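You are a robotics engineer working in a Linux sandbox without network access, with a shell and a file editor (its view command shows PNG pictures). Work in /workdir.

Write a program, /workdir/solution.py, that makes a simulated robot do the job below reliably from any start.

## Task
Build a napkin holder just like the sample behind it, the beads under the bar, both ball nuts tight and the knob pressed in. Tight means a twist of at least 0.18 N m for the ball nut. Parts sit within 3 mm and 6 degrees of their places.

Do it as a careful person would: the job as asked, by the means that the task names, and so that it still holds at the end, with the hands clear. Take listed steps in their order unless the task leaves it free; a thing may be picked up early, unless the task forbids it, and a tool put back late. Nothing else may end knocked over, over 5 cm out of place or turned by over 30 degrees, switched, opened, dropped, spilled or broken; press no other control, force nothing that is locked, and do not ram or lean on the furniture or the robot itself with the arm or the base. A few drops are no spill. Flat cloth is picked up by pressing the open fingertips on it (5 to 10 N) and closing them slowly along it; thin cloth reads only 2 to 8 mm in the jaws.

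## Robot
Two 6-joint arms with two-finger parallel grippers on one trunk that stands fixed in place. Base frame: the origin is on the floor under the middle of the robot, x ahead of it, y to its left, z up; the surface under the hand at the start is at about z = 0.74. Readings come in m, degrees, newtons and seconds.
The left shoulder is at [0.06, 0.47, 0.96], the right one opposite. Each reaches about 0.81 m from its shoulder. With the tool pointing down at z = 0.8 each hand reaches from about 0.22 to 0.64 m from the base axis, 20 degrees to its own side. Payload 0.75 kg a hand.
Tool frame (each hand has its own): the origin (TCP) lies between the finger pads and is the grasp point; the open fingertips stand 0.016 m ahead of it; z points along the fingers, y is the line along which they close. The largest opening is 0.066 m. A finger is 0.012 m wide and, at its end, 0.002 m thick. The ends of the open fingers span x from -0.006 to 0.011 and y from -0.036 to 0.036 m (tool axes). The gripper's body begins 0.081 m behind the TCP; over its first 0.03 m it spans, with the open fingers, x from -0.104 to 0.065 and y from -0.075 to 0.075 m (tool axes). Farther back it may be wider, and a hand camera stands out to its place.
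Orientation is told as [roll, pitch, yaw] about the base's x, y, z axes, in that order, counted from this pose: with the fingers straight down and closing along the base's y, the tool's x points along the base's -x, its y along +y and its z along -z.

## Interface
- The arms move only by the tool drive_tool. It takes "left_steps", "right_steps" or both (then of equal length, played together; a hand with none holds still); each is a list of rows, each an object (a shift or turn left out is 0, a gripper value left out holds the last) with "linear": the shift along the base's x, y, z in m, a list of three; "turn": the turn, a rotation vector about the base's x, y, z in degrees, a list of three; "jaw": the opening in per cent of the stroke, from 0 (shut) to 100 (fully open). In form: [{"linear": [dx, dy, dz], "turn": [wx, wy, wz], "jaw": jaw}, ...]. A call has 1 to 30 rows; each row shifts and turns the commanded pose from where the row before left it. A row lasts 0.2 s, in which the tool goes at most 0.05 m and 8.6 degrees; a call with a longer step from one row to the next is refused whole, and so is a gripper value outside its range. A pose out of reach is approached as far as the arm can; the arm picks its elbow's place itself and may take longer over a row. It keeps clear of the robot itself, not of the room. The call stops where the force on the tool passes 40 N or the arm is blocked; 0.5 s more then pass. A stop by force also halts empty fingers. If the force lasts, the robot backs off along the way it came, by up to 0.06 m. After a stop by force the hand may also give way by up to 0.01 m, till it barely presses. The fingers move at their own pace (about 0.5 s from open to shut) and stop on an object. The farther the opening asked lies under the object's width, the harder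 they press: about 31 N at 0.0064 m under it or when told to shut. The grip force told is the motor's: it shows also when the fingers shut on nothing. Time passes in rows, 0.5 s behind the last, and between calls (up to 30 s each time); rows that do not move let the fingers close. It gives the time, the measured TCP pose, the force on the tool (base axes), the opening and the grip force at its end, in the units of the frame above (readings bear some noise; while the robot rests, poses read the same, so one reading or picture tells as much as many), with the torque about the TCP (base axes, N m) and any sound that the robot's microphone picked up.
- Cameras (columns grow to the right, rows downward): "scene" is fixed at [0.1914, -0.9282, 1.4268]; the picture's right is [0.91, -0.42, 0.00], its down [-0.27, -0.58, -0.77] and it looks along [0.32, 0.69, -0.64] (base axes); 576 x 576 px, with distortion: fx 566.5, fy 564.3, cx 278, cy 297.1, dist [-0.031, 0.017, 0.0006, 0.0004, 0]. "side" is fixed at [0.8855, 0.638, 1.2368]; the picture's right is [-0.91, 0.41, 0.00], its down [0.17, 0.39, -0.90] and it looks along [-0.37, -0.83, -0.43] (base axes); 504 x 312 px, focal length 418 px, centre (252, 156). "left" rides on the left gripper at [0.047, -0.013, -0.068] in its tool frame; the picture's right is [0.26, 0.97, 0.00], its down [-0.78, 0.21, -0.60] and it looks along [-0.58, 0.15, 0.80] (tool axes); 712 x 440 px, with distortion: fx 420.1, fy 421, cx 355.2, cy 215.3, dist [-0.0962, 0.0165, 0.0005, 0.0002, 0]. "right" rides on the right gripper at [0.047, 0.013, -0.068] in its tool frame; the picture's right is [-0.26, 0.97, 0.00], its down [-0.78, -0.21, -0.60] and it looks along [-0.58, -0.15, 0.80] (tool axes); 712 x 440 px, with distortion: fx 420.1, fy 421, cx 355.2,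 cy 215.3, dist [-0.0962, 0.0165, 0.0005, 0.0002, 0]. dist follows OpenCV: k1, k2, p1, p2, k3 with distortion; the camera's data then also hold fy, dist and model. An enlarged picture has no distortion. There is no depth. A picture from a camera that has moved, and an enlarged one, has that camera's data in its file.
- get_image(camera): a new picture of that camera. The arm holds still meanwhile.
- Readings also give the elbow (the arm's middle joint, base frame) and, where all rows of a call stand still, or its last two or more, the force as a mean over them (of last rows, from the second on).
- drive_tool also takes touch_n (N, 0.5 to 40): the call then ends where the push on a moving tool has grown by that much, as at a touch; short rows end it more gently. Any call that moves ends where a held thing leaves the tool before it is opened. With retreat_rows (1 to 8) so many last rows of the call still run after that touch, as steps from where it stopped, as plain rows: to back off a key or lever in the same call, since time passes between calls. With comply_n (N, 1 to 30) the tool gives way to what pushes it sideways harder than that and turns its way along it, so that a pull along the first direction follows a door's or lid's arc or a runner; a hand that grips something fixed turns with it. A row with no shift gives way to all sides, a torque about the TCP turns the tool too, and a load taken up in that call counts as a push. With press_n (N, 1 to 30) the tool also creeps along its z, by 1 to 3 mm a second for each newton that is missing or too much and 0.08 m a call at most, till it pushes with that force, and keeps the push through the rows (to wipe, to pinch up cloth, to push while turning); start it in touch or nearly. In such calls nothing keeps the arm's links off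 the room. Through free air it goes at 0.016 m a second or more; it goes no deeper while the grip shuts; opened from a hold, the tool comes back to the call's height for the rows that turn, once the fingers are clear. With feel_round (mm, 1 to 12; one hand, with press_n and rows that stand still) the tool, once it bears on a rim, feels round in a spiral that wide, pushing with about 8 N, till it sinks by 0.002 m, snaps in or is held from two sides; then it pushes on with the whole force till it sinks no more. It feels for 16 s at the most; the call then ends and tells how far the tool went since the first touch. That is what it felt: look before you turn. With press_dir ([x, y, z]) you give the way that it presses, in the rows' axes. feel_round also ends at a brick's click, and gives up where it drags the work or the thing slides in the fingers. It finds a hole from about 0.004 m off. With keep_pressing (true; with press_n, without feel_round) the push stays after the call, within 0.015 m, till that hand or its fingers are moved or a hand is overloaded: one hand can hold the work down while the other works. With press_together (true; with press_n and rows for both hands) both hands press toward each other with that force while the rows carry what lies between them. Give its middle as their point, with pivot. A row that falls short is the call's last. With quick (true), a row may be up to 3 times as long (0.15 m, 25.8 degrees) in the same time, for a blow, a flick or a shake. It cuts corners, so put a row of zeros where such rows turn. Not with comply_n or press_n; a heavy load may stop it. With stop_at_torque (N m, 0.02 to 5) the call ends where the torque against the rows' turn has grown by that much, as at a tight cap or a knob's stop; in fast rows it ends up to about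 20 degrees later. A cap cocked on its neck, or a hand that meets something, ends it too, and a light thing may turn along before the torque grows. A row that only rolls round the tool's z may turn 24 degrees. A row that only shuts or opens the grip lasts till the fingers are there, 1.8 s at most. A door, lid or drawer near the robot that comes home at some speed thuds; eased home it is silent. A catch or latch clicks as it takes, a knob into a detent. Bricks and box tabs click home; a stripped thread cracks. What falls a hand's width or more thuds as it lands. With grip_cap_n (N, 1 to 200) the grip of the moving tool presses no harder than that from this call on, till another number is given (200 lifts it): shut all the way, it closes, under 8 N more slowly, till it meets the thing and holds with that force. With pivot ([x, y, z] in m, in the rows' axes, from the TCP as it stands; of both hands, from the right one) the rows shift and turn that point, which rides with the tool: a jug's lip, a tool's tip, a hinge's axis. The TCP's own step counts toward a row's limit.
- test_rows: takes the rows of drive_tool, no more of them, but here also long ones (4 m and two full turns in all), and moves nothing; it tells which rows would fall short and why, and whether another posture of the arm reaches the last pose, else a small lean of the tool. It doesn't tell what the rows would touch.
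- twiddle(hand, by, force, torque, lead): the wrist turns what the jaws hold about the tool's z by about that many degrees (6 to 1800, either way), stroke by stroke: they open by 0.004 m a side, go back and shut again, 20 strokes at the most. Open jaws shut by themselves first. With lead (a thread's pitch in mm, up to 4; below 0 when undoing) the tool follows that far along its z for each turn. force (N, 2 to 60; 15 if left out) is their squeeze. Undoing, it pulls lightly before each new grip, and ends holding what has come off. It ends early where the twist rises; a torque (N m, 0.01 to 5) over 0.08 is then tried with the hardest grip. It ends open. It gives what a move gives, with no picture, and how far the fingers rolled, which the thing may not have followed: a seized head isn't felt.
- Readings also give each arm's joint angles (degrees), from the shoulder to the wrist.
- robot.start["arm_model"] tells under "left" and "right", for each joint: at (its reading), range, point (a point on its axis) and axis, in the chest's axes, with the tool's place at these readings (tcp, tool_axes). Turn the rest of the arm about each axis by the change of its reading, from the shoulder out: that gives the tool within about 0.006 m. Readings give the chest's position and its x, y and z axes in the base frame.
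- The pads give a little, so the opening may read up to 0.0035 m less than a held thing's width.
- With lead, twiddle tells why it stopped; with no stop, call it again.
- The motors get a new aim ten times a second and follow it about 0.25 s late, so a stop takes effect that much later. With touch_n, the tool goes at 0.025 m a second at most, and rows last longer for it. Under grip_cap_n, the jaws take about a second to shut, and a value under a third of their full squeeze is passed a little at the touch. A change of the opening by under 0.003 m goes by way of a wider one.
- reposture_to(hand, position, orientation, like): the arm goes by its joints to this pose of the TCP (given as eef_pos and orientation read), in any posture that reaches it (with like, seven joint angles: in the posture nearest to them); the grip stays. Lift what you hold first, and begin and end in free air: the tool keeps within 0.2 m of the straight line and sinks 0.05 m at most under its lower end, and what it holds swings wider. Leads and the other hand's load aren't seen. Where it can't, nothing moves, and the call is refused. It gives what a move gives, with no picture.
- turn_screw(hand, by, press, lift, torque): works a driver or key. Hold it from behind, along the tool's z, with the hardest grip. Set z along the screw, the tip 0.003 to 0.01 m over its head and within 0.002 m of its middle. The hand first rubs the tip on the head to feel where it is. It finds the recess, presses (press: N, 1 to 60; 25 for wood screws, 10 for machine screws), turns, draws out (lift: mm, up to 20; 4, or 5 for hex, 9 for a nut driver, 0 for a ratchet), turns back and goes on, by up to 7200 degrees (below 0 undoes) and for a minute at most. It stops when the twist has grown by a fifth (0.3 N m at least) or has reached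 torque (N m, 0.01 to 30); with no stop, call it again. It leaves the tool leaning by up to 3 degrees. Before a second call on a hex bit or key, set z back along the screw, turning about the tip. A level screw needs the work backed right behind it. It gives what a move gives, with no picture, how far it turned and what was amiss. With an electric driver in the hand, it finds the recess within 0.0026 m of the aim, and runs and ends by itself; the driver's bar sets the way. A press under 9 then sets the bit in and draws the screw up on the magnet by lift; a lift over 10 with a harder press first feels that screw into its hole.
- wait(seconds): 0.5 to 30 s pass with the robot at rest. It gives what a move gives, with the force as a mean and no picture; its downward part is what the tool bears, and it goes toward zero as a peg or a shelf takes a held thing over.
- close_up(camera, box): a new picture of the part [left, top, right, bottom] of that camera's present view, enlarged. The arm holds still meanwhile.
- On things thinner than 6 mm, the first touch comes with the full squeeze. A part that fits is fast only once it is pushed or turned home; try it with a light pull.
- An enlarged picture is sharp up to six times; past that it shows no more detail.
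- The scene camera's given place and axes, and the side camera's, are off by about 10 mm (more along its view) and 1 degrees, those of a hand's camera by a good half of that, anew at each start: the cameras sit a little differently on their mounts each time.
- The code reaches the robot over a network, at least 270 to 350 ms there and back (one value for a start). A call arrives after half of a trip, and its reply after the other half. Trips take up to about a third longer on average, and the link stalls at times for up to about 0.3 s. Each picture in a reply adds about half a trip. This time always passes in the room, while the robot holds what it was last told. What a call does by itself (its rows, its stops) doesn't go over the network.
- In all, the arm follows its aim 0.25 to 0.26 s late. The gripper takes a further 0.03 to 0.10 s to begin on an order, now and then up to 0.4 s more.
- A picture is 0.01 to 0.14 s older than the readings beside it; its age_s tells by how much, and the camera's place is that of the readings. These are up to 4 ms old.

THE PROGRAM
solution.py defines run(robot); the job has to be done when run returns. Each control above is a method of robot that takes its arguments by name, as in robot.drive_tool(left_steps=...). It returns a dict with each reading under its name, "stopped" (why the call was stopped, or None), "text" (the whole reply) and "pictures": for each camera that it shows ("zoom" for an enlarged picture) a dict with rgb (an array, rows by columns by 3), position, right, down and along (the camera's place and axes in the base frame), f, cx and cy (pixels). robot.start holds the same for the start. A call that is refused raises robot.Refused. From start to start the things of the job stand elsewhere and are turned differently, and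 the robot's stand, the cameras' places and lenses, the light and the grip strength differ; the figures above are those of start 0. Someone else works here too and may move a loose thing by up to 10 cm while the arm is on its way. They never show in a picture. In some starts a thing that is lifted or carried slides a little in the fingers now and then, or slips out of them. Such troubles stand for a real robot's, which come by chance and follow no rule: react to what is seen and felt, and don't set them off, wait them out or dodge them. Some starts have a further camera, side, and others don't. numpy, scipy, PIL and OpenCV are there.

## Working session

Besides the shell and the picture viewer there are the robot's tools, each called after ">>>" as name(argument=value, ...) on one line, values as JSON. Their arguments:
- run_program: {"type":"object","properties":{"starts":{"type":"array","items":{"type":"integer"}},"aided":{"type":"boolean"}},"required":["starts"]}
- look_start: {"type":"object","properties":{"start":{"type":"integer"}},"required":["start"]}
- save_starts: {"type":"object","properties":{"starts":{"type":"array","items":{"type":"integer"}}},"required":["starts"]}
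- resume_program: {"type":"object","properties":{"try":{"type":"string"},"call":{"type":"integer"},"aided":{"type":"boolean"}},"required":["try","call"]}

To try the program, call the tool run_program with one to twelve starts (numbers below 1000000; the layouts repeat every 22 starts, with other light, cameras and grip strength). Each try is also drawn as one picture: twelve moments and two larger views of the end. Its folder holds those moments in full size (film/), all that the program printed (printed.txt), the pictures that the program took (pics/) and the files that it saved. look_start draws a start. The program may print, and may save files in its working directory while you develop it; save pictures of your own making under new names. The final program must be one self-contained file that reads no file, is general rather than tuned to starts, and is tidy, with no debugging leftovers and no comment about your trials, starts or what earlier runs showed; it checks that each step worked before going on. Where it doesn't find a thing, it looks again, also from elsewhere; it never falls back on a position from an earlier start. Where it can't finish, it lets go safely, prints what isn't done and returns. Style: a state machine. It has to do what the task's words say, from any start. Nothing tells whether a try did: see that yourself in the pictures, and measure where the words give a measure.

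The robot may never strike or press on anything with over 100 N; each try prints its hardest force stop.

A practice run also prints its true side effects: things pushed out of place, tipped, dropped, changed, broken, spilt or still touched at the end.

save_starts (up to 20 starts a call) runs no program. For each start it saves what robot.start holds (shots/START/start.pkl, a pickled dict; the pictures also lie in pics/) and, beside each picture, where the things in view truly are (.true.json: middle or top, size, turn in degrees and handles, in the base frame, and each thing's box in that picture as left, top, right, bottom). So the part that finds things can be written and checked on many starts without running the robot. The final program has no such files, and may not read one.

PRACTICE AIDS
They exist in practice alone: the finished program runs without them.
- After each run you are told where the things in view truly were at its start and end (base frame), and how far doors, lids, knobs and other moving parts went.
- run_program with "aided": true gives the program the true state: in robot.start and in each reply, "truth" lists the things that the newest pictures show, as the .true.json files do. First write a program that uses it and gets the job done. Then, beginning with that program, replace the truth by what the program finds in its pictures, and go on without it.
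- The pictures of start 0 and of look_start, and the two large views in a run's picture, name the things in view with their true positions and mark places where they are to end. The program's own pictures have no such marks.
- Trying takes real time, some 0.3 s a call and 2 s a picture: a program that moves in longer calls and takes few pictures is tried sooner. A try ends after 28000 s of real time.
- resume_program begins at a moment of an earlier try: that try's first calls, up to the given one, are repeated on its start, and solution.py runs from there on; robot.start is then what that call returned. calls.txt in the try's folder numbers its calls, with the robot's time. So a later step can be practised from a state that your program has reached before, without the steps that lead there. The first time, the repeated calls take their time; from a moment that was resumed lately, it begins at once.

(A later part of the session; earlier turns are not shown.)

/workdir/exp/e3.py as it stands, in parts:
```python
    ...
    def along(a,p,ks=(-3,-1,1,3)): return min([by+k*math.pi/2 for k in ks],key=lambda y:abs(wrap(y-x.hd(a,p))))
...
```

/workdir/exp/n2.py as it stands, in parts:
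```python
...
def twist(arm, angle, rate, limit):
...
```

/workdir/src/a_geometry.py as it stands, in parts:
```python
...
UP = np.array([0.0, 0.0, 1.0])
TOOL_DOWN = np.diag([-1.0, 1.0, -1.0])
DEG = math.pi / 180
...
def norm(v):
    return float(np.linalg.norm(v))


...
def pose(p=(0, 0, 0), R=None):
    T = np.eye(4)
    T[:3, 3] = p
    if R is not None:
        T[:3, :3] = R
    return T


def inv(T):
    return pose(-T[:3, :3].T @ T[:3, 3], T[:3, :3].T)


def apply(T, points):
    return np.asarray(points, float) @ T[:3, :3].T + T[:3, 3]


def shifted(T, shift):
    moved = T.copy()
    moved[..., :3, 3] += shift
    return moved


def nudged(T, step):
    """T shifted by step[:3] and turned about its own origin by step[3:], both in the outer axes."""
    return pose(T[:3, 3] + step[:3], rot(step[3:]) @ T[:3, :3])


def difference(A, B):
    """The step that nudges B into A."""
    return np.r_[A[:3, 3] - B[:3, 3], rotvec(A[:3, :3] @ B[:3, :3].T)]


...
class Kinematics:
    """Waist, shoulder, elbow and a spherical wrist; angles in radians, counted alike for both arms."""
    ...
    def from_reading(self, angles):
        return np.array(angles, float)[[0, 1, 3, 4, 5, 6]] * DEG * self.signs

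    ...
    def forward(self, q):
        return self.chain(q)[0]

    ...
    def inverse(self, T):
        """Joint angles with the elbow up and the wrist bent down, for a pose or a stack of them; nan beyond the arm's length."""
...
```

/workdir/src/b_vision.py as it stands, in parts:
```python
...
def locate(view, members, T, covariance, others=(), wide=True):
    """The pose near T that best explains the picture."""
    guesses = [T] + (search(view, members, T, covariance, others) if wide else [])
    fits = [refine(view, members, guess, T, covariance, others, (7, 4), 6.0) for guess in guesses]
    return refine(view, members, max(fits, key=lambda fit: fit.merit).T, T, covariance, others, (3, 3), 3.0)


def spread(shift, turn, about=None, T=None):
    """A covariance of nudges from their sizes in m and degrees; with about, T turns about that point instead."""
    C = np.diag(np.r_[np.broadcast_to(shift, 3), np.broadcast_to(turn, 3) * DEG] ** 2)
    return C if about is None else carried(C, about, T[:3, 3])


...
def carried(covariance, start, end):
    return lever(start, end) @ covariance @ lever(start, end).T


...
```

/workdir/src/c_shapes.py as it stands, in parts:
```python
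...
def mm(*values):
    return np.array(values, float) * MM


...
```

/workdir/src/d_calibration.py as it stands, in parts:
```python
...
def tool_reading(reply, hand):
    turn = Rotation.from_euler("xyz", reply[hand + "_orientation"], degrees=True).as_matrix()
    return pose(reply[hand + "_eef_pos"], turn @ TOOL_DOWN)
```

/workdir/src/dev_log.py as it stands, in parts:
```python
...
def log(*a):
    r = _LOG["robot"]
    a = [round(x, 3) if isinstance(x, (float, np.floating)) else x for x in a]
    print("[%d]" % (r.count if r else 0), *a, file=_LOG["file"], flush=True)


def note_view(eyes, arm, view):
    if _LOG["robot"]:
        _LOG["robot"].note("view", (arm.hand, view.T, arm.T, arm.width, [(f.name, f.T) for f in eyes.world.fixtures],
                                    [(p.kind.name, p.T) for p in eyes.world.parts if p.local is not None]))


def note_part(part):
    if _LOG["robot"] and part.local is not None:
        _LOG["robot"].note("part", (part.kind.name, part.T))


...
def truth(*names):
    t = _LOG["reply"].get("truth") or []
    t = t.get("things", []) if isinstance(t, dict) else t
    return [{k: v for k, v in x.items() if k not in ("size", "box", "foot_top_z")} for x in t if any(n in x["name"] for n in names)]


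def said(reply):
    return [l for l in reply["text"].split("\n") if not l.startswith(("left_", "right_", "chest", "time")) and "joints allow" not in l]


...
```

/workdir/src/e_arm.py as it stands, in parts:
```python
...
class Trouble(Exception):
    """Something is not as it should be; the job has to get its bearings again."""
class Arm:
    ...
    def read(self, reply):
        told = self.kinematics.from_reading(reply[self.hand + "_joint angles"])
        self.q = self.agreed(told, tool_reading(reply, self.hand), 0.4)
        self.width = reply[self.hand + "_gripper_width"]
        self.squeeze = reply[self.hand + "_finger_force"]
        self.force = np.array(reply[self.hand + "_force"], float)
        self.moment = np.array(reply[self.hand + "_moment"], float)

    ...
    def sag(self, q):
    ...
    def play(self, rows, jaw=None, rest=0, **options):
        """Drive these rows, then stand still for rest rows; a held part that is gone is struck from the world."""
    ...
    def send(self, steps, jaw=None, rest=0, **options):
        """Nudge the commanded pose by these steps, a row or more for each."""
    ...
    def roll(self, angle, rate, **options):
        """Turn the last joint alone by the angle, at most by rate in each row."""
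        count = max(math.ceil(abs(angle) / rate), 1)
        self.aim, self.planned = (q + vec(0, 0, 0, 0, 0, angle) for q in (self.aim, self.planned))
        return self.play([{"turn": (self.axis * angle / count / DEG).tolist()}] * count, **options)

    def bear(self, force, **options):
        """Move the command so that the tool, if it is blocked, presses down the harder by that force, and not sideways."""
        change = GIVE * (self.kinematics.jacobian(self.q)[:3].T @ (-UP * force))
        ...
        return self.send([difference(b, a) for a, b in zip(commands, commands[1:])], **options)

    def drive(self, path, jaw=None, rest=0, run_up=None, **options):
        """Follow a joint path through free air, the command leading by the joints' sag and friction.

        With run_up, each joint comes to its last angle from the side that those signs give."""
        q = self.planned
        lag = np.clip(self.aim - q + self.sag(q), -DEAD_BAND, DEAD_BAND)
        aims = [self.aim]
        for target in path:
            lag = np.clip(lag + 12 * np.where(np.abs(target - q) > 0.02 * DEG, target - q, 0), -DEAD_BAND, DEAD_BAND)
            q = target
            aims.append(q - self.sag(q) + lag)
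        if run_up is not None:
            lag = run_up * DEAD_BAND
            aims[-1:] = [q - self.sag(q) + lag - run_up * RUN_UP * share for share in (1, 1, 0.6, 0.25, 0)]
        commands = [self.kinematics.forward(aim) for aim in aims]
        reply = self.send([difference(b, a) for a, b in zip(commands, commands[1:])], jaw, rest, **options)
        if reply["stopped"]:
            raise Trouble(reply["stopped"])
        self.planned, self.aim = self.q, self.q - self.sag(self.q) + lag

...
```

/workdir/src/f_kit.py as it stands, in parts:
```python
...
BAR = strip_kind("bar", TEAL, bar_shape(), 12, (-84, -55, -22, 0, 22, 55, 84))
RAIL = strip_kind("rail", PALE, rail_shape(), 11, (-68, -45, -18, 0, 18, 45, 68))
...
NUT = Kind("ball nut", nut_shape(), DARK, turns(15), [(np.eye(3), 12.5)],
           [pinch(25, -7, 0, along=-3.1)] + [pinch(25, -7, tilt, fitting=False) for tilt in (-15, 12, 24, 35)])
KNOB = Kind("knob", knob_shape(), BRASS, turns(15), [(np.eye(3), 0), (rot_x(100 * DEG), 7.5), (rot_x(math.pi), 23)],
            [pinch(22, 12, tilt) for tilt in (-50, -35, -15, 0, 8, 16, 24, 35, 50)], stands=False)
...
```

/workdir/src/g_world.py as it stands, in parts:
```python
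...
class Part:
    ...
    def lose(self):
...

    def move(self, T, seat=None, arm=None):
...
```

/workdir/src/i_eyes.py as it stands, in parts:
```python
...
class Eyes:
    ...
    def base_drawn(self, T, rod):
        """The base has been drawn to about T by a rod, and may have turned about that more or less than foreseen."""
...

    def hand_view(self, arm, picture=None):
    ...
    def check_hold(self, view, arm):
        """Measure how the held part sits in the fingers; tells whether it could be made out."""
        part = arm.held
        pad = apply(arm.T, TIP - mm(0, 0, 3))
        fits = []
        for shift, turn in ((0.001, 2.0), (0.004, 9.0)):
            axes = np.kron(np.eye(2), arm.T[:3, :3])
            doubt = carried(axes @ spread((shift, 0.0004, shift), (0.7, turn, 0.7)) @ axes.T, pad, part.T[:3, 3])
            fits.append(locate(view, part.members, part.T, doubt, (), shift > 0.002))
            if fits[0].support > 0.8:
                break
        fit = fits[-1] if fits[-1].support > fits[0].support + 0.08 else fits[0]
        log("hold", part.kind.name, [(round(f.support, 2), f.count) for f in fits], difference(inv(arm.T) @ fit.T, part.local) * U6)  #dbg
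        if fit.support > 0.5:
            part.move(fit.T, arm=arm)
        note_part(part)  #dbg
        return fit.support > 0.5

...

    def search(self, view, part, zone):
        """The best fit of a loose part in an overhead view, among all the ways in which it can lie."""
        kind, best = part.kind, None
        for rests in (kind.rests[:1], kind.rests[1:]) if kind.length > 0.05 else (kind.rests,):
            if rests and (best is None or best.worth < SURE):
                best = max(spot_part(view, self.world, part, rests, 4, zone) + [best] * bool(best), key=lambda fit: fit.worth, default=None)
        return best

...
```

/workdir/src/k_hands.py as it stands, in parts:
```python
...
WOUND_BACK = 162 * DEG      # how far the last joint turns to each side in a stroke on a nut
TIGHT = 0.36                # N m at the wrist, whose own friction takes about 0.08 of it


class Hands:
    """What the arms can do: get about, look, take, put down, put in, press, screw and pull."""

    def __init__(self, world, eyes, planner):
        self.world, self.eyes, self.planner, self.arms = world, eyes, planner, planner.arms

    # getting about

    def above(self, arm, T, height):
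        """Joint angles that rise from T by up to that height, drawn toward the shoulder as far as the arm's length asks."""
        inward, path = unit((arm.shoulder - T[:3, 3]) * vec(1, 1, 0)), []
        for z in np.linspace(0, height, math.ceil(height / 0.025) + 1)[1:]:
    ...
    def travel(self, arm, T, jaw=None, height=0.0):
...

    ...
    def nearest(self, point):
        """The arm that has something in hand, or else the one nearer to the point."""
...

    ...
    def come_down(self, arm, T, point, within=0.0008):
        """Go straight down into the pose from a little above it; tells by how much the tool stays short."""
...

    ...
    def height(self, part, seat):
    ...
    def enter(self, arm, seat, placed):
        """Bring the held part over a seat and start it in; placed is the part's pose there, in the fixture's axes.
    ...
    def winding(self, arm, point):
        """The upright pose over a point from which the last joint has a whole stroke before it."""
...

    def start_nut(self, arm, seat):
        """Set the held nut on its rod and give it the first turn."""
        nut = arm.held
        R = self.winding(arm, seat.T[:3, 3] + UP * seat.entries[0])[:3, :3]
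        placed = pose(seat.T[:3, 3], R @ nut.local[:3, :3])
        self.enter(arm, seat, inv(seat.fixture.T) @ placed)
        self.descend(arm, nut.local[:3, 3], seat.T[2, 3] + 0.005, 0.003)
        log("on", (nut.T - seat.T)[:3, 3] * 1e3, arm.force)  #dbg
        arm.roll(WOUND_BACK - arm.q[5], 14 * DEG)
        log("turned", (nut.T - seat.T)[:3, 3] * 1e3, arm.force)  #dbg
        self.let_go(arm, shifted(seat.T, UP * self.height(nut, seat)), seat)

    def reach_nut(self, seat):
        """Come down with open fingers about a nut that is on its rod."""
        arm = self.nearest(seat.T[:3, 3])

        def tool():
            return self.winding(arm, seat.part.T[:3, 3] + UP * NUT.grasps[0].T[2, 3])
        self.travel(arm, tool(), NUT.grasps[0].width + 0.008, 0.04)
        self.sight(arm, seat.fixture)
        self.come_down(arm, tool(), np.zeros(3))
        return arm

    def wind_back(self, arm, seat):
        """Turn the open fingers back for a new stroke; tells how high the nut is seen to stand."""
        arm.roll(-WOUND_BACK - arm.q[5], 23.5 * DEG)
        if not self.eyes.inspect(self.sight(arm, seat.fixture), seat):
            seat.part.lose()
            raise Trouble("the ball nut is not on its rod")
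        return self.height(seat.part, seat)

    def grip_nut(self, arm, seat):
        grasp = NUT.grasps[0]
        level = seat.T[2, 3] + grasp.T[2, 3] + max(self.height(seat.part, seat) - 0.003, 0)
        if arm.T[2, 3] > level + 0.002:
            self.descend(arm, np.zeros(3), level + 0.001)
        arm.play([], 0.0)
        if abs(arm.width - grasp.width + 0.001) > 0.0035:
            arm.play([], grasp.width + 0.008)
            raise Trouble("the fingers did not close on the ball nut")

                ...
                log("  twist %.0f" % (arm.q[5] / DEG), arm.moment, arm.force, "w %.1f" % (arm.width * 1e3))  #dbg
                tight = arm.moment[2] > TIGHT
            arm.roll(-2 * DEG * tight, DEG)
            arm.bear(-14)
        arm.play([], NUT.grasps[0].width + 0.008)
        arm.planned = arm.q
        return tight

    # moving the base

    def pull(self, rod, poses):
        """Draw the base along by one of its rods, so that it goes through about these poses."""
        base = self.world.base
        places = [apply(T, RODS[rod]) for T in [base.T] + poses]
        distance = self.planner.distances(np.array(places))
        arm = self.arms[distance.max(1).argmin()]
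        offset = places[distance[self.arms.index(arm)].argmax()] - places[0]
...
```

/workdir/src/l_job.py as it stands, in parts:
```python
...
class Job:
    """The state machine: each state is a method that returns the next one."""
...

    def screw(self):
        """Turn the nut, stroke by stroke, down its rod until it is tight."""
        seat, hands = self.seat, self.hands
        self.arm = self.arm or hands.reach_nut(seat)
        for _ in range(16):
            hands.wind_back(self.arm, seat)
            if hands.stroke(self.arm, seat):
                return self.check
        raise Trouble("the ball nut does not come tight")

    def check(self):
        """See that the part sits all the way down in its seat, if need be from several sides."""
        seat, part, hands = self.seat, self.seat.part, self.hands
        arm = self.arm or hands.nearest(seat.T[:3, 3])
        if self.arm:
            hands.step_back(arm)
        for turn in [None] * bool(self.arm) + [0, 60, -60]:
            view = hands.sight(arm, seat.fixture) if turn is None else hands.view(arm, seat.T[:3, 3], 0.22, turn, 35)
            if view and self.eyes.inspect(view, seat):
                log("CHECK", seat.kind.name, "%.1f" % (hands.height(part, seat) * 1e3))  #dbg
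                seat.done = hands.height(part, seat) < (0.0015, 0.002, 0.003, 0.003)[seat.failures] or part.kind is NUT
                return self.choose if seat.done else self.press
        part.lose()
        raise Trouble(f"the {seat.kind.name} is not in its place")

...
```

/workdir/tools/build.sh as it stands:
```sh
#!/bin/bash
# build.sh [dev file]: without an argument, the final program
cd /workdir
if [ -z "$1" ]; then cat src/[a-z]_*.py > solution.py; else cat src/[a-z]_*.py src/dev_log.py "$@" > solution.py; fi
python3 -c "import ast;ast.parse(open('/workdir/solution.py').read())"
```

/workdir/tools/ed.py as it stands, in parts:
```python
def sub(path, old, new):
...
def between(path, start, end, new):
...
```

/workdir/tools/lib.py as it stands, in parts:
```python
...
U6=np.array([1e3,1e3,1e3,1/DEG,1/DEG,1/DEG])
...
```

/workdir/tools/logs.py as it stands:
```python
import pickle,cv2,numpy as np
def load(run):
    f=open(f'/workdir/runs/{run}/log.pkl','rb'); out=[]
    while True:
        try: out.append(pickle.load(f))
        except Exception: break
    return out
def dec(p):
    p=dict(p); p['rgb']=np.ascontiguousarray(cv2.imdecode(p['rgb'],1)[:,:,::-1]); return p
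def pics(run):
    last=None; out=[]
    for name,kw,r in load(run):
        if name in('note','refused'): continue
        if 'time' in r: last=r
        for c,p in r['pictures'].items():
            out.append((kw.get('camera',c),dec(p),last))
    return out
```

```bash
cd /workdir/tools; grep "  ! " ../runs/019_start6/out.txt | grep -v None | head -3 | cut -c1-250; cat lib.py | head -40; cat > t_cmd.py <<'E'
# t_cmd.py: the command summed from rows beside the measured joints
from lib import *
def calls(run):
    return [(n,kw,r) for n,kw,r in load(run) if n not in ('note','refused')]
L=calls('019_start6')[:560]+calls(sys.argv[1])[1:]
st=L[0][2]; hand='right'
K=Kinematics(st['arm_model'][hand],st['chest position'])
T=tool_reading(st,hand); C=pose(T[:3,3]+UP*0.009,TOOL_DOWN)
for i,(n,kw,r) in enumerate(L):
    for row in kw.get(hand+'_steps',[]) if n=='drive_tool' else []:
        C=nudged(C,np.r_[row.get('linear',[0,0,0]),np.array(row.get('turn',[0,0,0]))*DEG])
    if n=='drive_tool' and hand+'_steps' in kw:
        if r['stopped']: C=tool_reading(r,hand); print(i,'stop')
        if i>=int(sys.argv[2]) and i<=int(sys.argv[3]):
            q=K.from_reading(r[hand+'_joint angles'])
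            print(i,'cmd-meas',difference(C,tool_reading(r,hand))*U6,'joints',(K.inverse(C)-q)/DEG,'q6 %.0f'%(q[5]/DEG),r[hand+'_force'])
E
python t_cmd.py 021_start6 563 626
```

```text
[168]   ! left stopped in row 8 (left hand): the force on the tool passed its limit at 40 N (the readings are from after the stop); the commanded pose is now the measured one {'stops so far': '1, the hardest at 40 N', 'stopped in row 8 (left hand)': 
[611]   ! right stopped in row 13 (right hand): the torque grew by the amount asked; the commanded pose is now the measured one {'stops so far': '1, the hardest at 40 N', 'stopped in row 13 (right hand)': 'the torque grew by the amount asked; the com
import sys,time,os
sys.path.insert(0,'/workdir/tools')
from logs import *; from mont import mont
for _f in sorted(os.listdir('/workdir/src')):
    if _f[1]=='_' and _f.endswith('.py'): exec(compile(open('/workdir/src/'+_f).read(),_f,'exec'))
exec(open('/workdir/src/dev_log.py').read())
U6=np.array([1e3,1e3,1e3,1/DEG,1/DEG,1/DEG])
def draw(view,members,T,others=(),im=None,col=(0,255,0),sc=2,gamma=0.6):
    if im is None:
        im=cv2.resize(view.rgb[:,:,::-1],None,fx=sc,fy=sc,interpolation=cv2.INTER_CUBIC); im=np.ascontiguousarray((255*(im/255.)**gamma).astype(np.uint8))
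    P,N,s,o=contour(view,members,T,others,3.0)
    if len(P):
        for p in view.project(apply(T,P)): cv2.circle(im,tuple(np.round(((p+.5)*sc-.5)*16).astype(int).tolist()),int(10*max(1,sc/2)),col,-1,cv2.LINE_AA,4)
    return im
def reading(r,h): return pose(r[h+'_eef_pos'],Rotation.from_euler('xyz',r[h+'_orientation'],degrees=True).as_matrix()@TOOL_DOWN)
from scipy.spatial import cKDTree
def dense(view,members,T):
    eye=apply(inv(T),view.T[:3,3]); Ps=[];Ns=[]
    for sh,M in members:
        P,N,_=sh.outline(apply(inv(M),eye)); Ps.append(apply(M,P)); Ns.append(N@M[:3,:3].T)
    P=np.vstack(Ps); N=unit(((np.vstack(Ns)@T[:3,:3].T)@view.T[:3,:3])[:,:2])
    return view.project(apply(T,P)),N
def fit_params(make,G,keys,data,iters=4,reach=3,eps=5e-5,verbose=True):
    """data: list of [view,T,cov,others,extra]; make(G,extra)->members"""
    G=dict(G)
    for it in range(iters):
        A=np.eye(len(keys))/0.003**2; b=np.zeros(len(keys)); sup=[]
        cache={}
        for d in data:
            view,T,cov,others,ex=d
            key=repr(ex)
            if key not in cache: cache[key]=(make(G,ex),[make({**G,k:G[k]+eps},ex) for k in keys])
            mem,alts=cache[key]
            f=refine(view,mem,T,T,cov,others,(reach,3),3.0); d[1]=T=f.T; sup.append(f.support)
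            P,N,S,_=contour(view,mem,T,others,3.0)
            if len(P)<6: continue
            px,J=pixel_rates(view,T,P,N); off,bel=edge_candidates(view,px,N,S,reach)
            like=bel*np.exp(-.5*(off/(reach*.5))**2); tot=like.sum(1); w=tot/(tot+.15); r=(like*off).sum(1)/(tot+1e-9)
            Jg=[]
            for m in alts:
563 cmd-meas [-0.67 -2.24 -1.2   0.14 -0.14 -0.7 ] joints [-0.23 -0.17  0.72  0.04 -0.89  0.53] q6 2 [0.5, 0.3, 1.6]
564 cmd-meas [-0.49 -2.9  -2.    0.21 -0.21 -1.  ] joints [-0.3  -0.11  0.87 -0.06 -1.08  0.76] q6 2 [0.6, 1.1, 1.6]
565 cmd-meas [-0.05 -2.86 -1.74  0.14 -0.28 -0.8 ] joints [-0.35 -0.1   0.83 -0.04 -1.06  0.57] q6 2 [1.2, 0.6, 1.4]
566 cmd-meas [ 0.65 -2.46 -0.94  0.42 -0.43 -0.7 ] joints [-0.35 -0.2   0.73 -0.04 -1.16  0.47] q6 2 [0.7, -0.3, 2.1]
567 cmd-meas [ 4.38  1.44  6.25  1.16 -1.37 -0.8 ] joints [-0.29 -1.47  0.28 -0.27 -0.74  0.69] q6 2 [0.3, -0.1, -3.5]
568 cmd-meas [ 6.83 -1.73  6.64  0.95 -1.01 -0.6 ] joints [-0.68 -0.6  -0.25  0.08 -0.37 -0.1 ] q6 -162 [-3.7, -3.1, -0.7]
570 cmd-meas [-0.64  0.22  1.98  0.29 -0.27 -0.88] joints [ 0.08 -0.42  0.36  0.07 -0.24  0.91] q6 -163 [1.1, -0.3, 1.1]
572 cmd-meas [-0.63 -0.33  1.1   0.39 -0.16 -0.9 ] joints [-0.06 -0.48  0.6   0.24 -0.49  0.75] q6 -163 [1.7, 0.0, 1.0]
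573 cmd-meas [-0.86 -0.77  2.1   0.39 -0.16 -0.9 ] joints [-0.1  -0.6   0.58  0.24 -0.35  0.7 ] q6 -163 [1.2, 0.5, 1.7]
574 cmd-meas [-1.01 -1.48 -2.36  0.21 -0.02 -0.89] joints [-0.1  -0.31  0.93  0.27 -0.78  0.62] q6 -163 [1.9, 0.4, 8.4]
575 cmd-meas [ 3.39  2.65 13.36  1.51 -1.4  -0.96] joints [-0.09 -1.57 -0.15  0.22 -0.35  0.79] q6 -163 [-1.8, -1.8, -1.4]
576 cmd-meas [ 4.21  3.37 18.82  1.85 -1.91 -0.97] joints [-0.18 -2.1  -0.4   0.19 -0.17  0.82] q6 -163 [0.1, 0.3, -1.8]
577 cmd-meas [-1.9  -0.89  1.34  0.43 -0.19 -0.89] joints [-0.06 -0.79  0.99  0.32 -0.7   0.74] q6 -163 [1.0, 1.1, 1.4]
579 cmd-meas [ 0.71 -0.71  2.78  0.46 -0.35 -0.75] joints [-0.17 -0.6   0.38  0.28 -0.41  0.5 ] q6 -163 [-1.6, -2.1, 0.7]
580 cmd-meas [-0.81 -1.39  1.93  0.37 -0.39 -0.73] joints [-0.11 -0.77  0.99  0.15 -0.74  0.59] q6 -163 [0.4, 1.6, 0.7]
581 cmd-meas [ 0.35 -0.63  4.24  0.59 -0.62 -0.75] joints [-0.13 -0.87  0.65  0.16 -0.61  0.67] q6 -163 [1.1, 1.5, 1.4]
582 cmd-meas [-0.05  0.01  4.08  0.52 -0.5  -0.6 ] joints [-0.1  -0.82  0.48  0.16 -0.43  0.57] q6 -163 [1.8, 1.1, -0.1]
583 cmd-meas [-0.6  -0.7   1.43  0.22 -0.09 -0.59] joints [-0.1  -0.48  0.41  0.19 -0.19  0.49] q6 -163 [1.2, 0.6, 1.7]
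584 cmd-meas [-0.76 -1.21  1.41  0.04  0.08 -0.58] joints [-0.1  -0.32  0.33  0.17  0.18  0.49] q6 -163 [2.5, 0.0, 1.9]
585 cmd-meas [-1.02 -1.63  1.1  -0.1   0.16 -0.58] joints [-0.1  -0.27  0.26  0.15  0.25  0.49] q6 -163 [1.5, 0.5, 4.1]
586 cmd-meas [ 1.38  0.57  4.8   0.47 -0.65 -1.21] joints [-0.1  -0.67  0.06  0.05 -0.25  1.08] q6 161 [-1.9, -2.3, 2.2]
587 cmd-meas [ 1.68  0.27  4.8   0.51 -0.57 -0.82] joints [-0.2  -0.67  0.06  0.05 -0.25  0.68] q6 162 [-1.1, -1.8, 0.6]
588 cmd-meas [ 2.28  0.07  6.9   0.88 -0.8   0.37] joints [-0.2  -0.97  0.16  0.05 -0.25 -0.54] q6 -161 [0.7, -0.1, 0.0]
590 cmd-meas [ 2.28  0.27  6.9   0.88 -0.8  -0.03] joints [-0.2  -0.97  0.16  0.15 -0.35 -0.24] q6 -161 [-1.1, -0.9, 0.0]
591 cmd-meas [ 3.58  0.67  7.6   1.03 -1.23 -1.47] joints [-0.3  -1.07  0.26  0.05 -0.75  1.16] q6 161 [-0.1, -1.5, -0.3]
592 cmd-meas [ 2.98 -0.13  7.8   0.81 -1.   -0.98] joints [-0.3  -1.07  0.26 -0.05 -0.45  0.76] q6 161 [0.8, 0.1, -0.2]
593 cmd-meas [ 2.48 -0.03  7.9   0.92 -0.89 -0.3 ] joints [-0.3  -1.07  0.26  0.15 -0.35 -0.07] q6 -161 [0.7, 0.5, 0.1]
595 cmd-meas [ 2.98  0.37  7.8   0.96 -0.98 -0.5 ] joints [-0.3  -1.17  0.26  0.15 -0.45  0.23] q6 -162 [-1.6, -2.1, -0.4]
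596 cmd-meas [ 3.48  0.37  8.3   0.92 -1.11 -1.43] joints [-0.3  -1.17  0.16  0.05 -0.45  1.12] q6 161 [-2.0, -1.5, -0.6]
597 cmd-meas [ 2.98 -0.43  8.4   0.71 -0.88 -0.84] joints [-0.3  -1.17  0.16  0.05 -0.15  0.62] q6 162 [1.1, 1.1, 0.7]
598 cmd-meas [ 2.98  0.07  8.5   1.02 -0.85  0.12] joints [-0.3  -1.17  0.16  0.15 -0.25 -0.5 ] q6 -161 [0.8, 1.0, 1.3]
600 cmd-meas [ 2.78  0.57  8.5   1.03 -0.85 -0.38] joints [-0.3  -1.17  0.16  0.25 -0.25  0.1 ] q6 -162 [1.5, 1.0, 1.1]
601 cmd-meas [ 3.58  0.37  9.2   0.82 -0.92 -1.19] joints [-0.3  -1.17 -0.04  0.05 -0.15  0.87] q6 161 [-1.4, -0.1, -0.2]
602 cmd-meas [ 4.18 -0.33  9.    0.67 -1.18 -0.96] joints [-0.3  -1.17 -0.04 -0.25 -0.15  0.87] q6 161 [0.0, 0.0, 0.3]
603 cmd-meas [ 3.98  1.07  8.8   1.2  -1.1  -0.22] joints [-0.3  -1.17 -0.04  0.15 -0.45 -0.07] q6 -161 [0.4, -0.3, -0.7]
605 cmd-meas [ 3.58  1.27  8.8   1.17 -1.   -0.52] joints [-0.3  -1.17 -0.04  0.15 -0.35  0.23] q6 -161 [0.3, -0.4, -0.1]
606 cmd-meas [ 3.88  0.67  8.7   0.92 -1.12 -1.01] joints [-0.3  -1.17  0.06 -0.05 -0.35  0.69] q6 162 [0.2, 0.0, -0.5]
607 cmd-meas [ 3.18 -0.13  9.    0.8  -0.93 -0.82] joints [-0.3  -1.17 -0.04  0.05 -0.05  0.49] q6 162 [2.0, 1.5, -1.2]
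608 cmd-meas [ 3.58 -0.43  8.8   0.81 -1.05 -0.45] joints [-0.3  -1.17  0.06 -0.05 -0.15  0.2 ] q6 -162 [0.4, -0.7, -0.8]
610 cmd-meas [ 4.08  1.27  8.6   1.2  -1.21 -0.59] joints [-0.3  -1.17  0.06  0.15 -0.55  0.2 ] q6 -162 [-3.1, -2.8, -0.5]
611 cmd-meas [ 3.18 -0.63  8.7   0.66 -0.96 -1.43] joints [-0.3  -1.17  0.16 -0.05 -0.15  1.12] q6 161 [1.8, 1.5, -0.2]
612 cmd-meas [ 4.18  0.17  8.3   1.   -1.17 -0.83] joints [-0.3  -1.17  0.16  0.05 -0.55  0.52] q6 162 [-1.8, -0.8, -1.6]
613 cmd-meas [ 3.48 -0.53  8.5   0.86 -0.92 -0.15] joints [-0.3  -1.17  0.16 -0.05 -0.25 -0.1 ] q6 -161 [1.4, 0.8, -0.5]
615 cmd-meas [ 3.28  0.37  8.5   1.03 -1.07 -0.37] joints [-0.3  -1.17  0.16  0.05 -0.35  0.1 ] q6 -162 [-1.3, -1.8, -0.2]
616 stop
616 cmd-meas [0. 0. 0. 0. 0. 0.] joints [ 0.02 -0.02  0.03 -0.06 -0.06  0.16] q6 53 [-2.0, -1.3, -0.3]
617 cmd-meas [ 4.24  4.14 10.68  1.03 -1.21 -0.08] joints [ 0.03 -0.81 -0.95 -0.16  0.06  0.26] q6 51 [-1.8, -0.1, -3.9]
618 cmd-meas [ 3.04  2.54  8.28  0.76 -1.06 -0.45] joints [ 0.03 -0.81 -0.45 -0.16 -0.14  0.56] q6 51 [0.2, 0.5, -1.2]
619 cmd-meas [ 1.84  0.24 -1.22  0.43 -2.19 -0.16] joints [ 0.3  -0.9   1.65 -1.09 -2.73  0.79] q6 -60 [-4.5, -3.8, -0.4]
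620 cmd-meas [ 1.54  0.44 -1.22  0.36 -2.3  -0.46] joints [ 0.4  -1.    1.75 -1.09 -2.83  1.19] q6 -61 [-5.1, -3.9, 0.2]
621 cmd-meas [ 1.84  0.04 -1.22  0.28 -2.42 -0.47] joints [ 0.4  -1.    1.75 -1.29 -2.83  1.19] q6 -61 [-1.0, -0.2, -1.0]
622 cmd-meas [-1.26  2.74 -1.62  2.07 -1.61  0.27] joints [ 0.21 -1.36  2.58  0.49 -3.74 -0.39] q6 -149 [-3.1, -3.6, -0.7]
623 cmd-meas [-1.76  3.34 -2.12  2.29 -1.66 -0.36] joints [ 0.21 -1.56  2.98  0.69 -4.14  0.21] q6 -150 [-3.2, -5.0, 0.3]
625 cmd-meas [-2.7   2.43 -5.    2.12 -1.39 -0.47] joints [ 0.21 -1.32  3.18  0.77 -4.21  0.21] q6 -150 [-0.7, -2.4, 6.3]
626 stop
626 cmd-meas [0. 0. 0. 0. 0. 0.] joints [-0.05  0.06 -0.01  0.04  0.    0.04] q6 -123 [-0.9, -0.9, 0.9]
```

```bash
cd /workdir; for d in runs/01[5-9]_start*; do echo -n "$(basename $d): "; grep -h "\] grip" $d/out.txt 2>/dev/null | awk '{if($4>12) {s+=$4;n++}} END{if(n) printf "%.1f (%d)  ", s/n, n}'; done; echo; sed -n '/^def locate/,/^def /p;/^def refine/,/^def /p;/^def contour/,/^def /p;/^class Fit/,/^def /p' src/b_vision.py
```

```text
015_start13: 015_start18: 33.5 (1)  015_start21: 26.9 (1)  015_start28: 23.8 (2)  016_start18: 016_start21: 016_start40: 016_start43: 017_start18: 017_start21: 018_start13: 28.1 (13)  018_start21: 27.0 (9)  018_start28: 23.9 (12)  018_start40: 33.0 (12)  019_start1: 24.0 (14)  019_start11: 22.9 (27)  019_start13: 28.0 (23)  019_start16: 33.0 (25)  019_start18: 33.0 (22)  019_start20: 26.9 (9)  019_start21: 27.0 (20)  019_start6: 22.0 (22)  
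class Fit:
    """The result of matching shapes to a picture."""

    def __init__(self, T, information, support, count, cost, pull=np.zeros(6), pixels=()):
        self.T, self.information, self.support, self.count, self.cost = T, information, support, count, cost
        self.pull, self.pixels, self.worth = pull, pixels, 0.0

    def measurement(self):
        """The pose that the picture alone tells, and its covariance."""
        covariance = np.linalg.inv(self.information + np.linalg.inv(spread(0.05, 30)))
        return nudged(self.T, covariance @ self.pull), covariance / TRUST

    @property
    def merit(self):
        return (self.support - 0.35) * self.count - self.cost


def contour(view, members, T, others=(), spacing=4.0, whole=False):
def contour(view, members, T, others=(), spacing=4.0, whole=False):
    """The visible contour of members (shape, pose within T): points in T's axes, pixel normals, darker sides, owners."""
    to_camera = inv(view.T) @ T
    eye = inv(to_camera)[:3, 3]
    rows = []
    for owner, (shape, M) in enumerate(members):
        P, N, sign = shape.outline(apply(inv(M), eye))
        rows.append(np.c_[apply(M, P), N @ M[:3, :3].T, sign, np.full(len(P), owner)])
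    rows = np.vstack(rows)
    local = apply(to_camera, rows[:, :3])
    pixels = view.pixels(local)
    keep = (local[:, 2] > 0.02) & (whole or view.shows(pixels))
    rows, local, pixels = rows[keep], local[keep], pixels[keep]
    normals = unit((rows[:, 3:6] @ to_camera[:3, :3].T)[:, :2])
    cell = np.c_[pixels // spacing, np.arctan2(normals[:, 1], normals[:, 0]) // 0.8] @ vec(1e6, 1e2, 1)
    keep = np.sort(np.unique(cell, return_index=True)[1])
    rows, normals = rows[keep], normals[keep]
    hidden = np.zeros(len(rows), bool)
    for shape, M in members:
        hidden |= shape.hides(apply(inv(M), eye), apply(inv(M), rows[:, :3]), -0.0003)
    for shape, M, margin in others:
        back = inv(M) @ T
        hidden |= shape.hides(apply(back, eye), apply(back, rows[:, :3]), margin)
    return rows[~hidden, :3], normals[~hidden], rows[~hidden, 6], rows[~hidden, 7].astype(int)


def edge_candidates(view, pixels, normals, signs, reach):
def refine(view, members, T, prior, covariance, others=(), reaches=(9, 5, 3), spacing=4.0):
    """Slide the members' pose from T onto the picture's edges, held by a prior pose with that covariance.

    Blur makes dark things look thin and pale ones fat, so a swelling of the whole outline is fitted along with the pose."""
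    precision = block_diag(np.linalg.inv(covariance), 1 / 0.6 ** 2)
    result = Fit(T, np.zeros((6, 6)), 0.0, 0, 0.0)
    for reach in reaches:
        points, normals, signs, _ = contour(view, members, T, others, spacing)
        if len(points) < 6:
            return result
        pixels, J = pixel_rates(view, T, points, normals)
        offsets, belief = edge_candidates(view, pixels, normals, signs, reach)
        J, away, step = np.c_[J, np.ones(len(J))], np.r_[difference(T, prior), 0], np.zeros(7)
        for width in np.geomspace(reach * 0.6, max(0.8, reach * 0.22), 6):
            miss = offsets - (J @ step)[:, None]
            like = belief * np.exp(-0.5 * (miss / width) ** 2)
            total = like.sum(1)
            weight = total / (total + 0.15) / (width ** 2 + 0.5)
            information = (J * weight[:, None]).T @ J
            pull = J.T @ (weight * (like * miss).sum(1) / (total + 1e-9))
            step += np.linalg.solve(information + precision, pull - precision @ (away + step))
        T = nudged(T, step[:6])
        close = (belief * np.exp(-0.5 * ((offsets - (J @ step)[:, None]) / 1.2) ** 2)).max(1)
        away = np.r_[difference(T, prior), step[6]]
        information -= np.outer(information[6], information[6]) / (information[6, 6] + precision[6, 6])
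        result = Fit(T, information[:6, :6], float(np.minimum(close / 0.6, 1).mean()), len(points),
                     0.5 * away @ precision @ away, (precision @ away)[:6], pixels)
    return result


def search(view, members, T, covariance, others=(), most=3, step=3):
def locate(view, members, T, covariance, others=(), wide=True):
    """The pose near T that best explains the picture."""
    guesses = [T] + (search(view, members, T, covariance, others) if wide else [])
    fits = [refine(view, members, guess, T, covariance, others, (7, 4), 6.0) for guess in guesses]
    return refine(view, members, max(fits, key=lambda fit: fit.merit).T, T, covariance, others, (3, 3), 3.0)


def spread(shift, turn, about=None, T=None):
```

```bash
cd /workdir/tools; python - <<'E'
from ed import *
between('k_hands.py','    def start_nut(self, arm, seat):','    # moving the base','''    def start_nut(self, arm, seat):
        """Set the held nut on its rod and give it the first turn."""
        nut = arm.held
        R = self.winding(arm, seat.T[:3, 3] + UP * seat.entries[0])[:3, :3]
        self.enter(arm, seat, inv(seat.fixture.T) @ pose(seat.T[:3, 3], R @ nut.local[:3, :3]))
        arm.roll(WOUND_BACK - arm.q[5], 20 * DEG)
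        arm.relax(0.005)
        nut.move(shifted(seat.T, UP * 0.005), seat)
        arm.play([], NUT_JAW)

    def reach_nut(self, seat):
        """Come down with open fingers about a nut that is on its rod."""
        arm = self.nearest(seat.T[:3, 3])
        self.travel(arm, self.winding(arm, seat.part.T[:3, 3] + UP * NUT_DEPTH), NUT_JAW, 0.035)
        self.wind_back(arm, seat)
        return arm

    def wind_back(self, arm, seat):
        """Turn the open fingers back for a new stroke, and see to it that the nut is well between them."""
        arm.roll(-WOUND_BACK - arm.q[5], 23.5 * DEG)
        for slack in (1.0, 1.0, 1.2, 1.5):
            if not self.eyes.follow_nut(arm, seat):
                seat.part.lose()
                raise Trouble("the ball nut is not on its rod")
            place = seat.part.T[:3, 3]
            if (np.abs(apply(inv(arm.T), place) - UP * NUT_DEPTH) < slack * mm(2, 3, 4.5)).all():
                return
            arm.planned = arm.q
            self.come_down(arm, self.winding(arm, place + UP * NUT_DEPTH), np.zeros(3))
            arm.relax(0.001)
        raise Trouble("the fingers do not come to stand about the ball nut")

    def stroke(self, arm, angle, rate, twist, press=0.0):
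        """Grip the nut and turn it; tells whether it withstood the twist. Pressing keeps the base from turning along."""
        arm.play([], 0.0)
        held = abs(arm.width - 0.023) < 0.003
        if held and press:
            arm.bear(press)
        stop = held and arm.roll(angle, rate, stop_at_torque=twist)["stopped"]
        log("stroke", twist, bool(stop), "q6 %.0f" % (arm.q[5] / DEG), arm.moment, arm.force, "w %.1f" % (arm.width * 1e3))  #dbg
        if held and press:
            arm.relax(0.0)
        arm.play([], NUT_JAW)
        return bool(stop) and "torque" in stop

''')
between('k_hands.py','TIGHT = 0.36','\n\n\nclass Hands','''NUT_DEPTH, NUT_JAW = 0.005, 0.037     # how far ahead of the tool's origin a nut is gripped, and the opening between strokes
TIGHT = 0.23                # N m''')
sub('e_arm.py','''    def drive(self, path,''','''    def relax(self, depth):
        """Have the command lead by the arm's sag alone, so that the tool will creep no farther than that depth."""
        goal = shifted(self.kinematics.forward(self.q - self.sag(self.q)), -UP * depth)
        self.planned = self.q
        return self.send([difference(goal, self.kinematics.forward(self.aim))])

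    def drive(self, path,''')
sub('i_eyes.py','''    def search(self, view, part, zone):''','''    def follow_nut(self, arm, seat):
        """Find the nut that the hand works on, which also tells where its rod has got to; tells whether it is there."""
        view, nut = self.hand_view(arm), seat.part
        fit = locate(view, nut.members, nut.T, spread((0.004, 0.004, 0.003), 0.1))
        log("nut", "%.2f/%d" % (fit.support, fit.count), (fit.T - seat.T)[:3, 3] * 1e3, "in hand", apply(inv(arm.T), fit.T[:3, 3]) * 1e3)  #dbg
        note_view(self, arm, view)  #dbg
        if fit.support > 0.62:
            self.base_drawn(shifted(seat.fixture.T, (fit.T - seat.T)[:3, 3]), int(seat.local[0, 3] > 0))
            nut.move(fit.T, seat)
        note_part(nut)  #dbg
        return fit.support > 0.62

    def search(self, view, part, zone):''')
sub('i_eyes.py','''            axes = np.kron(np.eye(2), arm.T[:3, :3])
            doubt = carried(axes @ spread((shift, 0.0004, shift), (0.7, turn, 0.7)) @ axes.T, pad, part.T[:3, 3])
''','''            axes = np.kron(np.eye(2), arm.T[:3, :3])
            turns_by = 0.02 if part.kind is NUT else (0.7, turn, 0.7)
            doubt = carried(axes @ spread((shift, 0.0004, shift), turns_by) @ axes.T, pad, part.T[:3, 3])
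''')
between('l_job.py','    def screw(self):','    def check(self):','''    def screw(self):
        """Turn the nut, stroke by stroke, down its rod until it meets the collar."""
        seat, hands = self.seat, self.hands
        self.arm = self.arm or hands.reach_nut(seat)
        for _ in range(12):
            hands.wind_back(self.arm, seat)
            if hands.stroke(self.arm, 2 * WOUND_BACK, 20 * DEG, 0.1):
                return self.tighten
        raise Trouble("the ball nut does not come down")

    def tighten(self):
        """Turn the nut on slowly until it withstands the full twist."""
        seat, hands = self.seat, self.hands
        for press in (4, 4, 8, 8):
            hands.wind_back(self.arm, seat)
            if hands.height(seat.part, seat) > 0.003:
                return self.screw
            if hands.stroke(self.arm, 44 * DEG, 2 * DEG, TIGHT, press):
                return self.check
        raise Trouble("the ball nut does not come tight")

''')
E
cat > /workdir/exp/n3.py <<'E'


_take_stock = Job.take_stock
def take_stock(job):
    w = job.world
    nuts = sorted(w.stages[6], key=lambda seat: norm((seat.T[:3, 3] - job.arms[1].shoulder)[:2]))
    w.stages = [nuts[:1]]
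    w.parts = [p for p in w.parts if p.kind in (NUT, KNOB, BAR, RAIL)]
    job.planner.pulls = lambda: []
    return _take_stock(job)
Job.take_stock = take_stock


def base_truth(job, arm):
    b = truth("base")
    return b and (b[0]["centre"][:2], b[0]["yaw"])


def tighten(job):
    seat, hands, arm = job.seat, job.hands, job.arm
    for level, press in ((0.15, 4), (0.19, 4), (0.23, 4), (0.23, 4), (0.27, 4), (0.31, 6), (0.36, 8)):
        hands.wind_back(arm, seat)
        log(base_truth(job, arm))
        hands.stroke(arm, 44 * DEG, 2 * DEG, level, press)
    hands.wind_back(arm, seat)
    log(base_truth(job, arm))
    r = job.robot.twiddle(hand=arm.hand, by=40, force=30, torque=0.25, lead=1.0)
    arm.read(r)
    log(said(r), arm.q[5] / DEG)
    job.eyes.follow_nut(arm, seat)
    log(base_truth(job, arm))
    return None
Job.tighten = tighten
PATIENCE = 2
E
cd /workdir; grep -n "def spread" -A8 src/b_vision.py; tools/build.sh exp/n3.py; cat tools/t_mock.py | head -70
```

```text
413:def spread(shift, turn, about=None, T=None):
414-    """A covariance of nudges from their sizes in m and degrees; with about, T turns about that point instead."""
415-    C = np.diag(np.r_[np.broadcast_to(shift, 3), np.broadcast_to(turn, 3) * DEG] ** 2)
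416-    return C if about is None else carried(C, about, T[:3, 3])
417-
418-
419-def lever(start, end):
420-    """Maps a nudge about the point start to the same motion as a nudge about the point end."""
421-    A = np.eye(6)
# runs the job on a perfect robot without pictures: finds slips of the pen, unreachable poses and missing routes
from t_plan import *
import types,io
from lib import _LOG
class Mock:
    class Refused(Exception): pass
    def __init__(s,start):
        s.start=start; start=dict(start); start.update({h+k:np.zeros(3) for h in('left','right') for k in('_force','_moment')}); s.last=dict(start); s.t=0; s.count=0; s.job=None; s.cmd={}; s.w={'left':.066,'right':.066}
    def note(s,*a): pass
    def drive_tool(s,left_steps=None,right_steps=None,**kw):
        h='left' if left_steps else 'right'; rows=left_steps or right_steps; arm=s.job.arms[h=='right']; K=arm.kinematics
        assert 1<=len(rows)<=30
        T=s.cmd.setdefault(h,s.cmd0[h])
        for r in rows:
            st=np.r_[r.get('linear',[0,0,0]),np.array(r.get('turn',[0,0,0]))*DEG]
            assert norm(st[:3])<=.05 and (norm(st[3:])<=8.6*DEG or (norm(st[:3])==0 and norm(st[3:])<=24*DEG)),st
            T=nudged(T,st)
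            if np.isnan(K.inverse(T)).any(): print('OUT OF REACH',s.count)
            if 'jaw' in r:
                w=r['jaw']/100*.066
                if w==0: w=s.object(arm)
                s.w[h]=w
        s.cmd[h]=T; aim=K.inverse(T); q=aim+arm.sag(aim); q=aim+arm.sag(q)
        s.t+=len(rows)*.2+.9; s.count+=1; _LOG['t']=s.t
        Tq=K.forward(q); a=np.zeros(7); a[[0,1,3,4,5,6]]=q/DEG*K.signs
        s.last.update({h+'_joint angles':a,h+'_eef_pos':Tq[:3,3],h+'_orientation':Rotation.from_matrix(Tq[:3,:3]@TOOL_DOWN).as_euler('xyz',degrees=True),h+'_gripper_width':s.w[h],'stopped':None,'time':s.t})
        return {k:v for k,v in s.last.items() if k.startswith(('left','right','stopped','time'))}
    def object(s,arm):
        import inspect
        names=[f.function for f in inspect.stack(0)]
        return .005 if 'pull' in names else 0 if 'poke' in names else (arm.held.grasp.width if arm.held else s.job.move.grasp.width)-.0015
def mock(s,verbose=False):
    rb=Mock(Replay(f'014_start{s}').start); job=Job(rb); rb.job=job; W=job.world; B=job.belief; E=job.eyes
    rb.cmd0={a.hand:a.kinematics.forward(a.aim) for a in job.arms}
    B.mean,B.covariance,B.slots,parts=pickle.load(open(f'/workdir/exp/world{s}.pkl','rb'))
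    W.lay_out([DARK_SPINDLE,PALE_SPINDLE,PALE_SPINDLE,DARK_SPINDLE]*2)
    for p,(T,i) in zip(W.parts,parts): p.move(T,None if i is None else W.stores[i])
    def look(arm): rb.t+=.8; return types.SimpleNamespace(marks=W.fixtures,missed=[])
    def refind(v,p,r):
        if p.seat: p.move(pose(p.seat.T[:3,3],p.T[:3,:3]),p.seat)
        return True
    E.look=look; E.refind=refind; E.check_hold=lambda v,a:True; E.find_parts=lambda *a:None; E.scene_views=lambda *a:None
    def inspect_(v,seat,least=0): seat.part.move(pose(seat.T[:3,3],seat.part.T[:3,:3]),seat); return True
    E.inspect=inspect_; E.confirm=lambda *a:True; E.align=lambda *a:None
    job.hands.stroke=lambda arm,seat:True; job.hands.push=lambda *a:None
    _LOG['file']=f=io.StringIO(); _LOG['robot']=rb
    globals()['note_state']=lambda job,state:log('STATE',state.__name__)
    import lib; lib.note_state=globals()['note_state']
    t=time.time()
    try: job.run(job.calibrate)
    finally:
        txt=f.getvalue(); open(f'/tmp/mock{s}.txt','w').write(txt)
    print(s,'time %.0f calls %d cpu %.0f'%(rb.t,rb.count,time.time()-t),'moves',txt.count('MOVE'),'pulls',txt.count('PULLS'),[l for l in txt.split('\n') if 'NO ROUTE' in l or 'TROUBLE' in l])
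    return job
if __name__=='__main__':
    for s in map(int,sys.argv[1:]): mock(s)
```

```bash
cd /workdir; sed -i '/w.parts = \[p for p/d' exp/n3.py; tools/build.sh exp/n3.py
```

```text
(no output)
```

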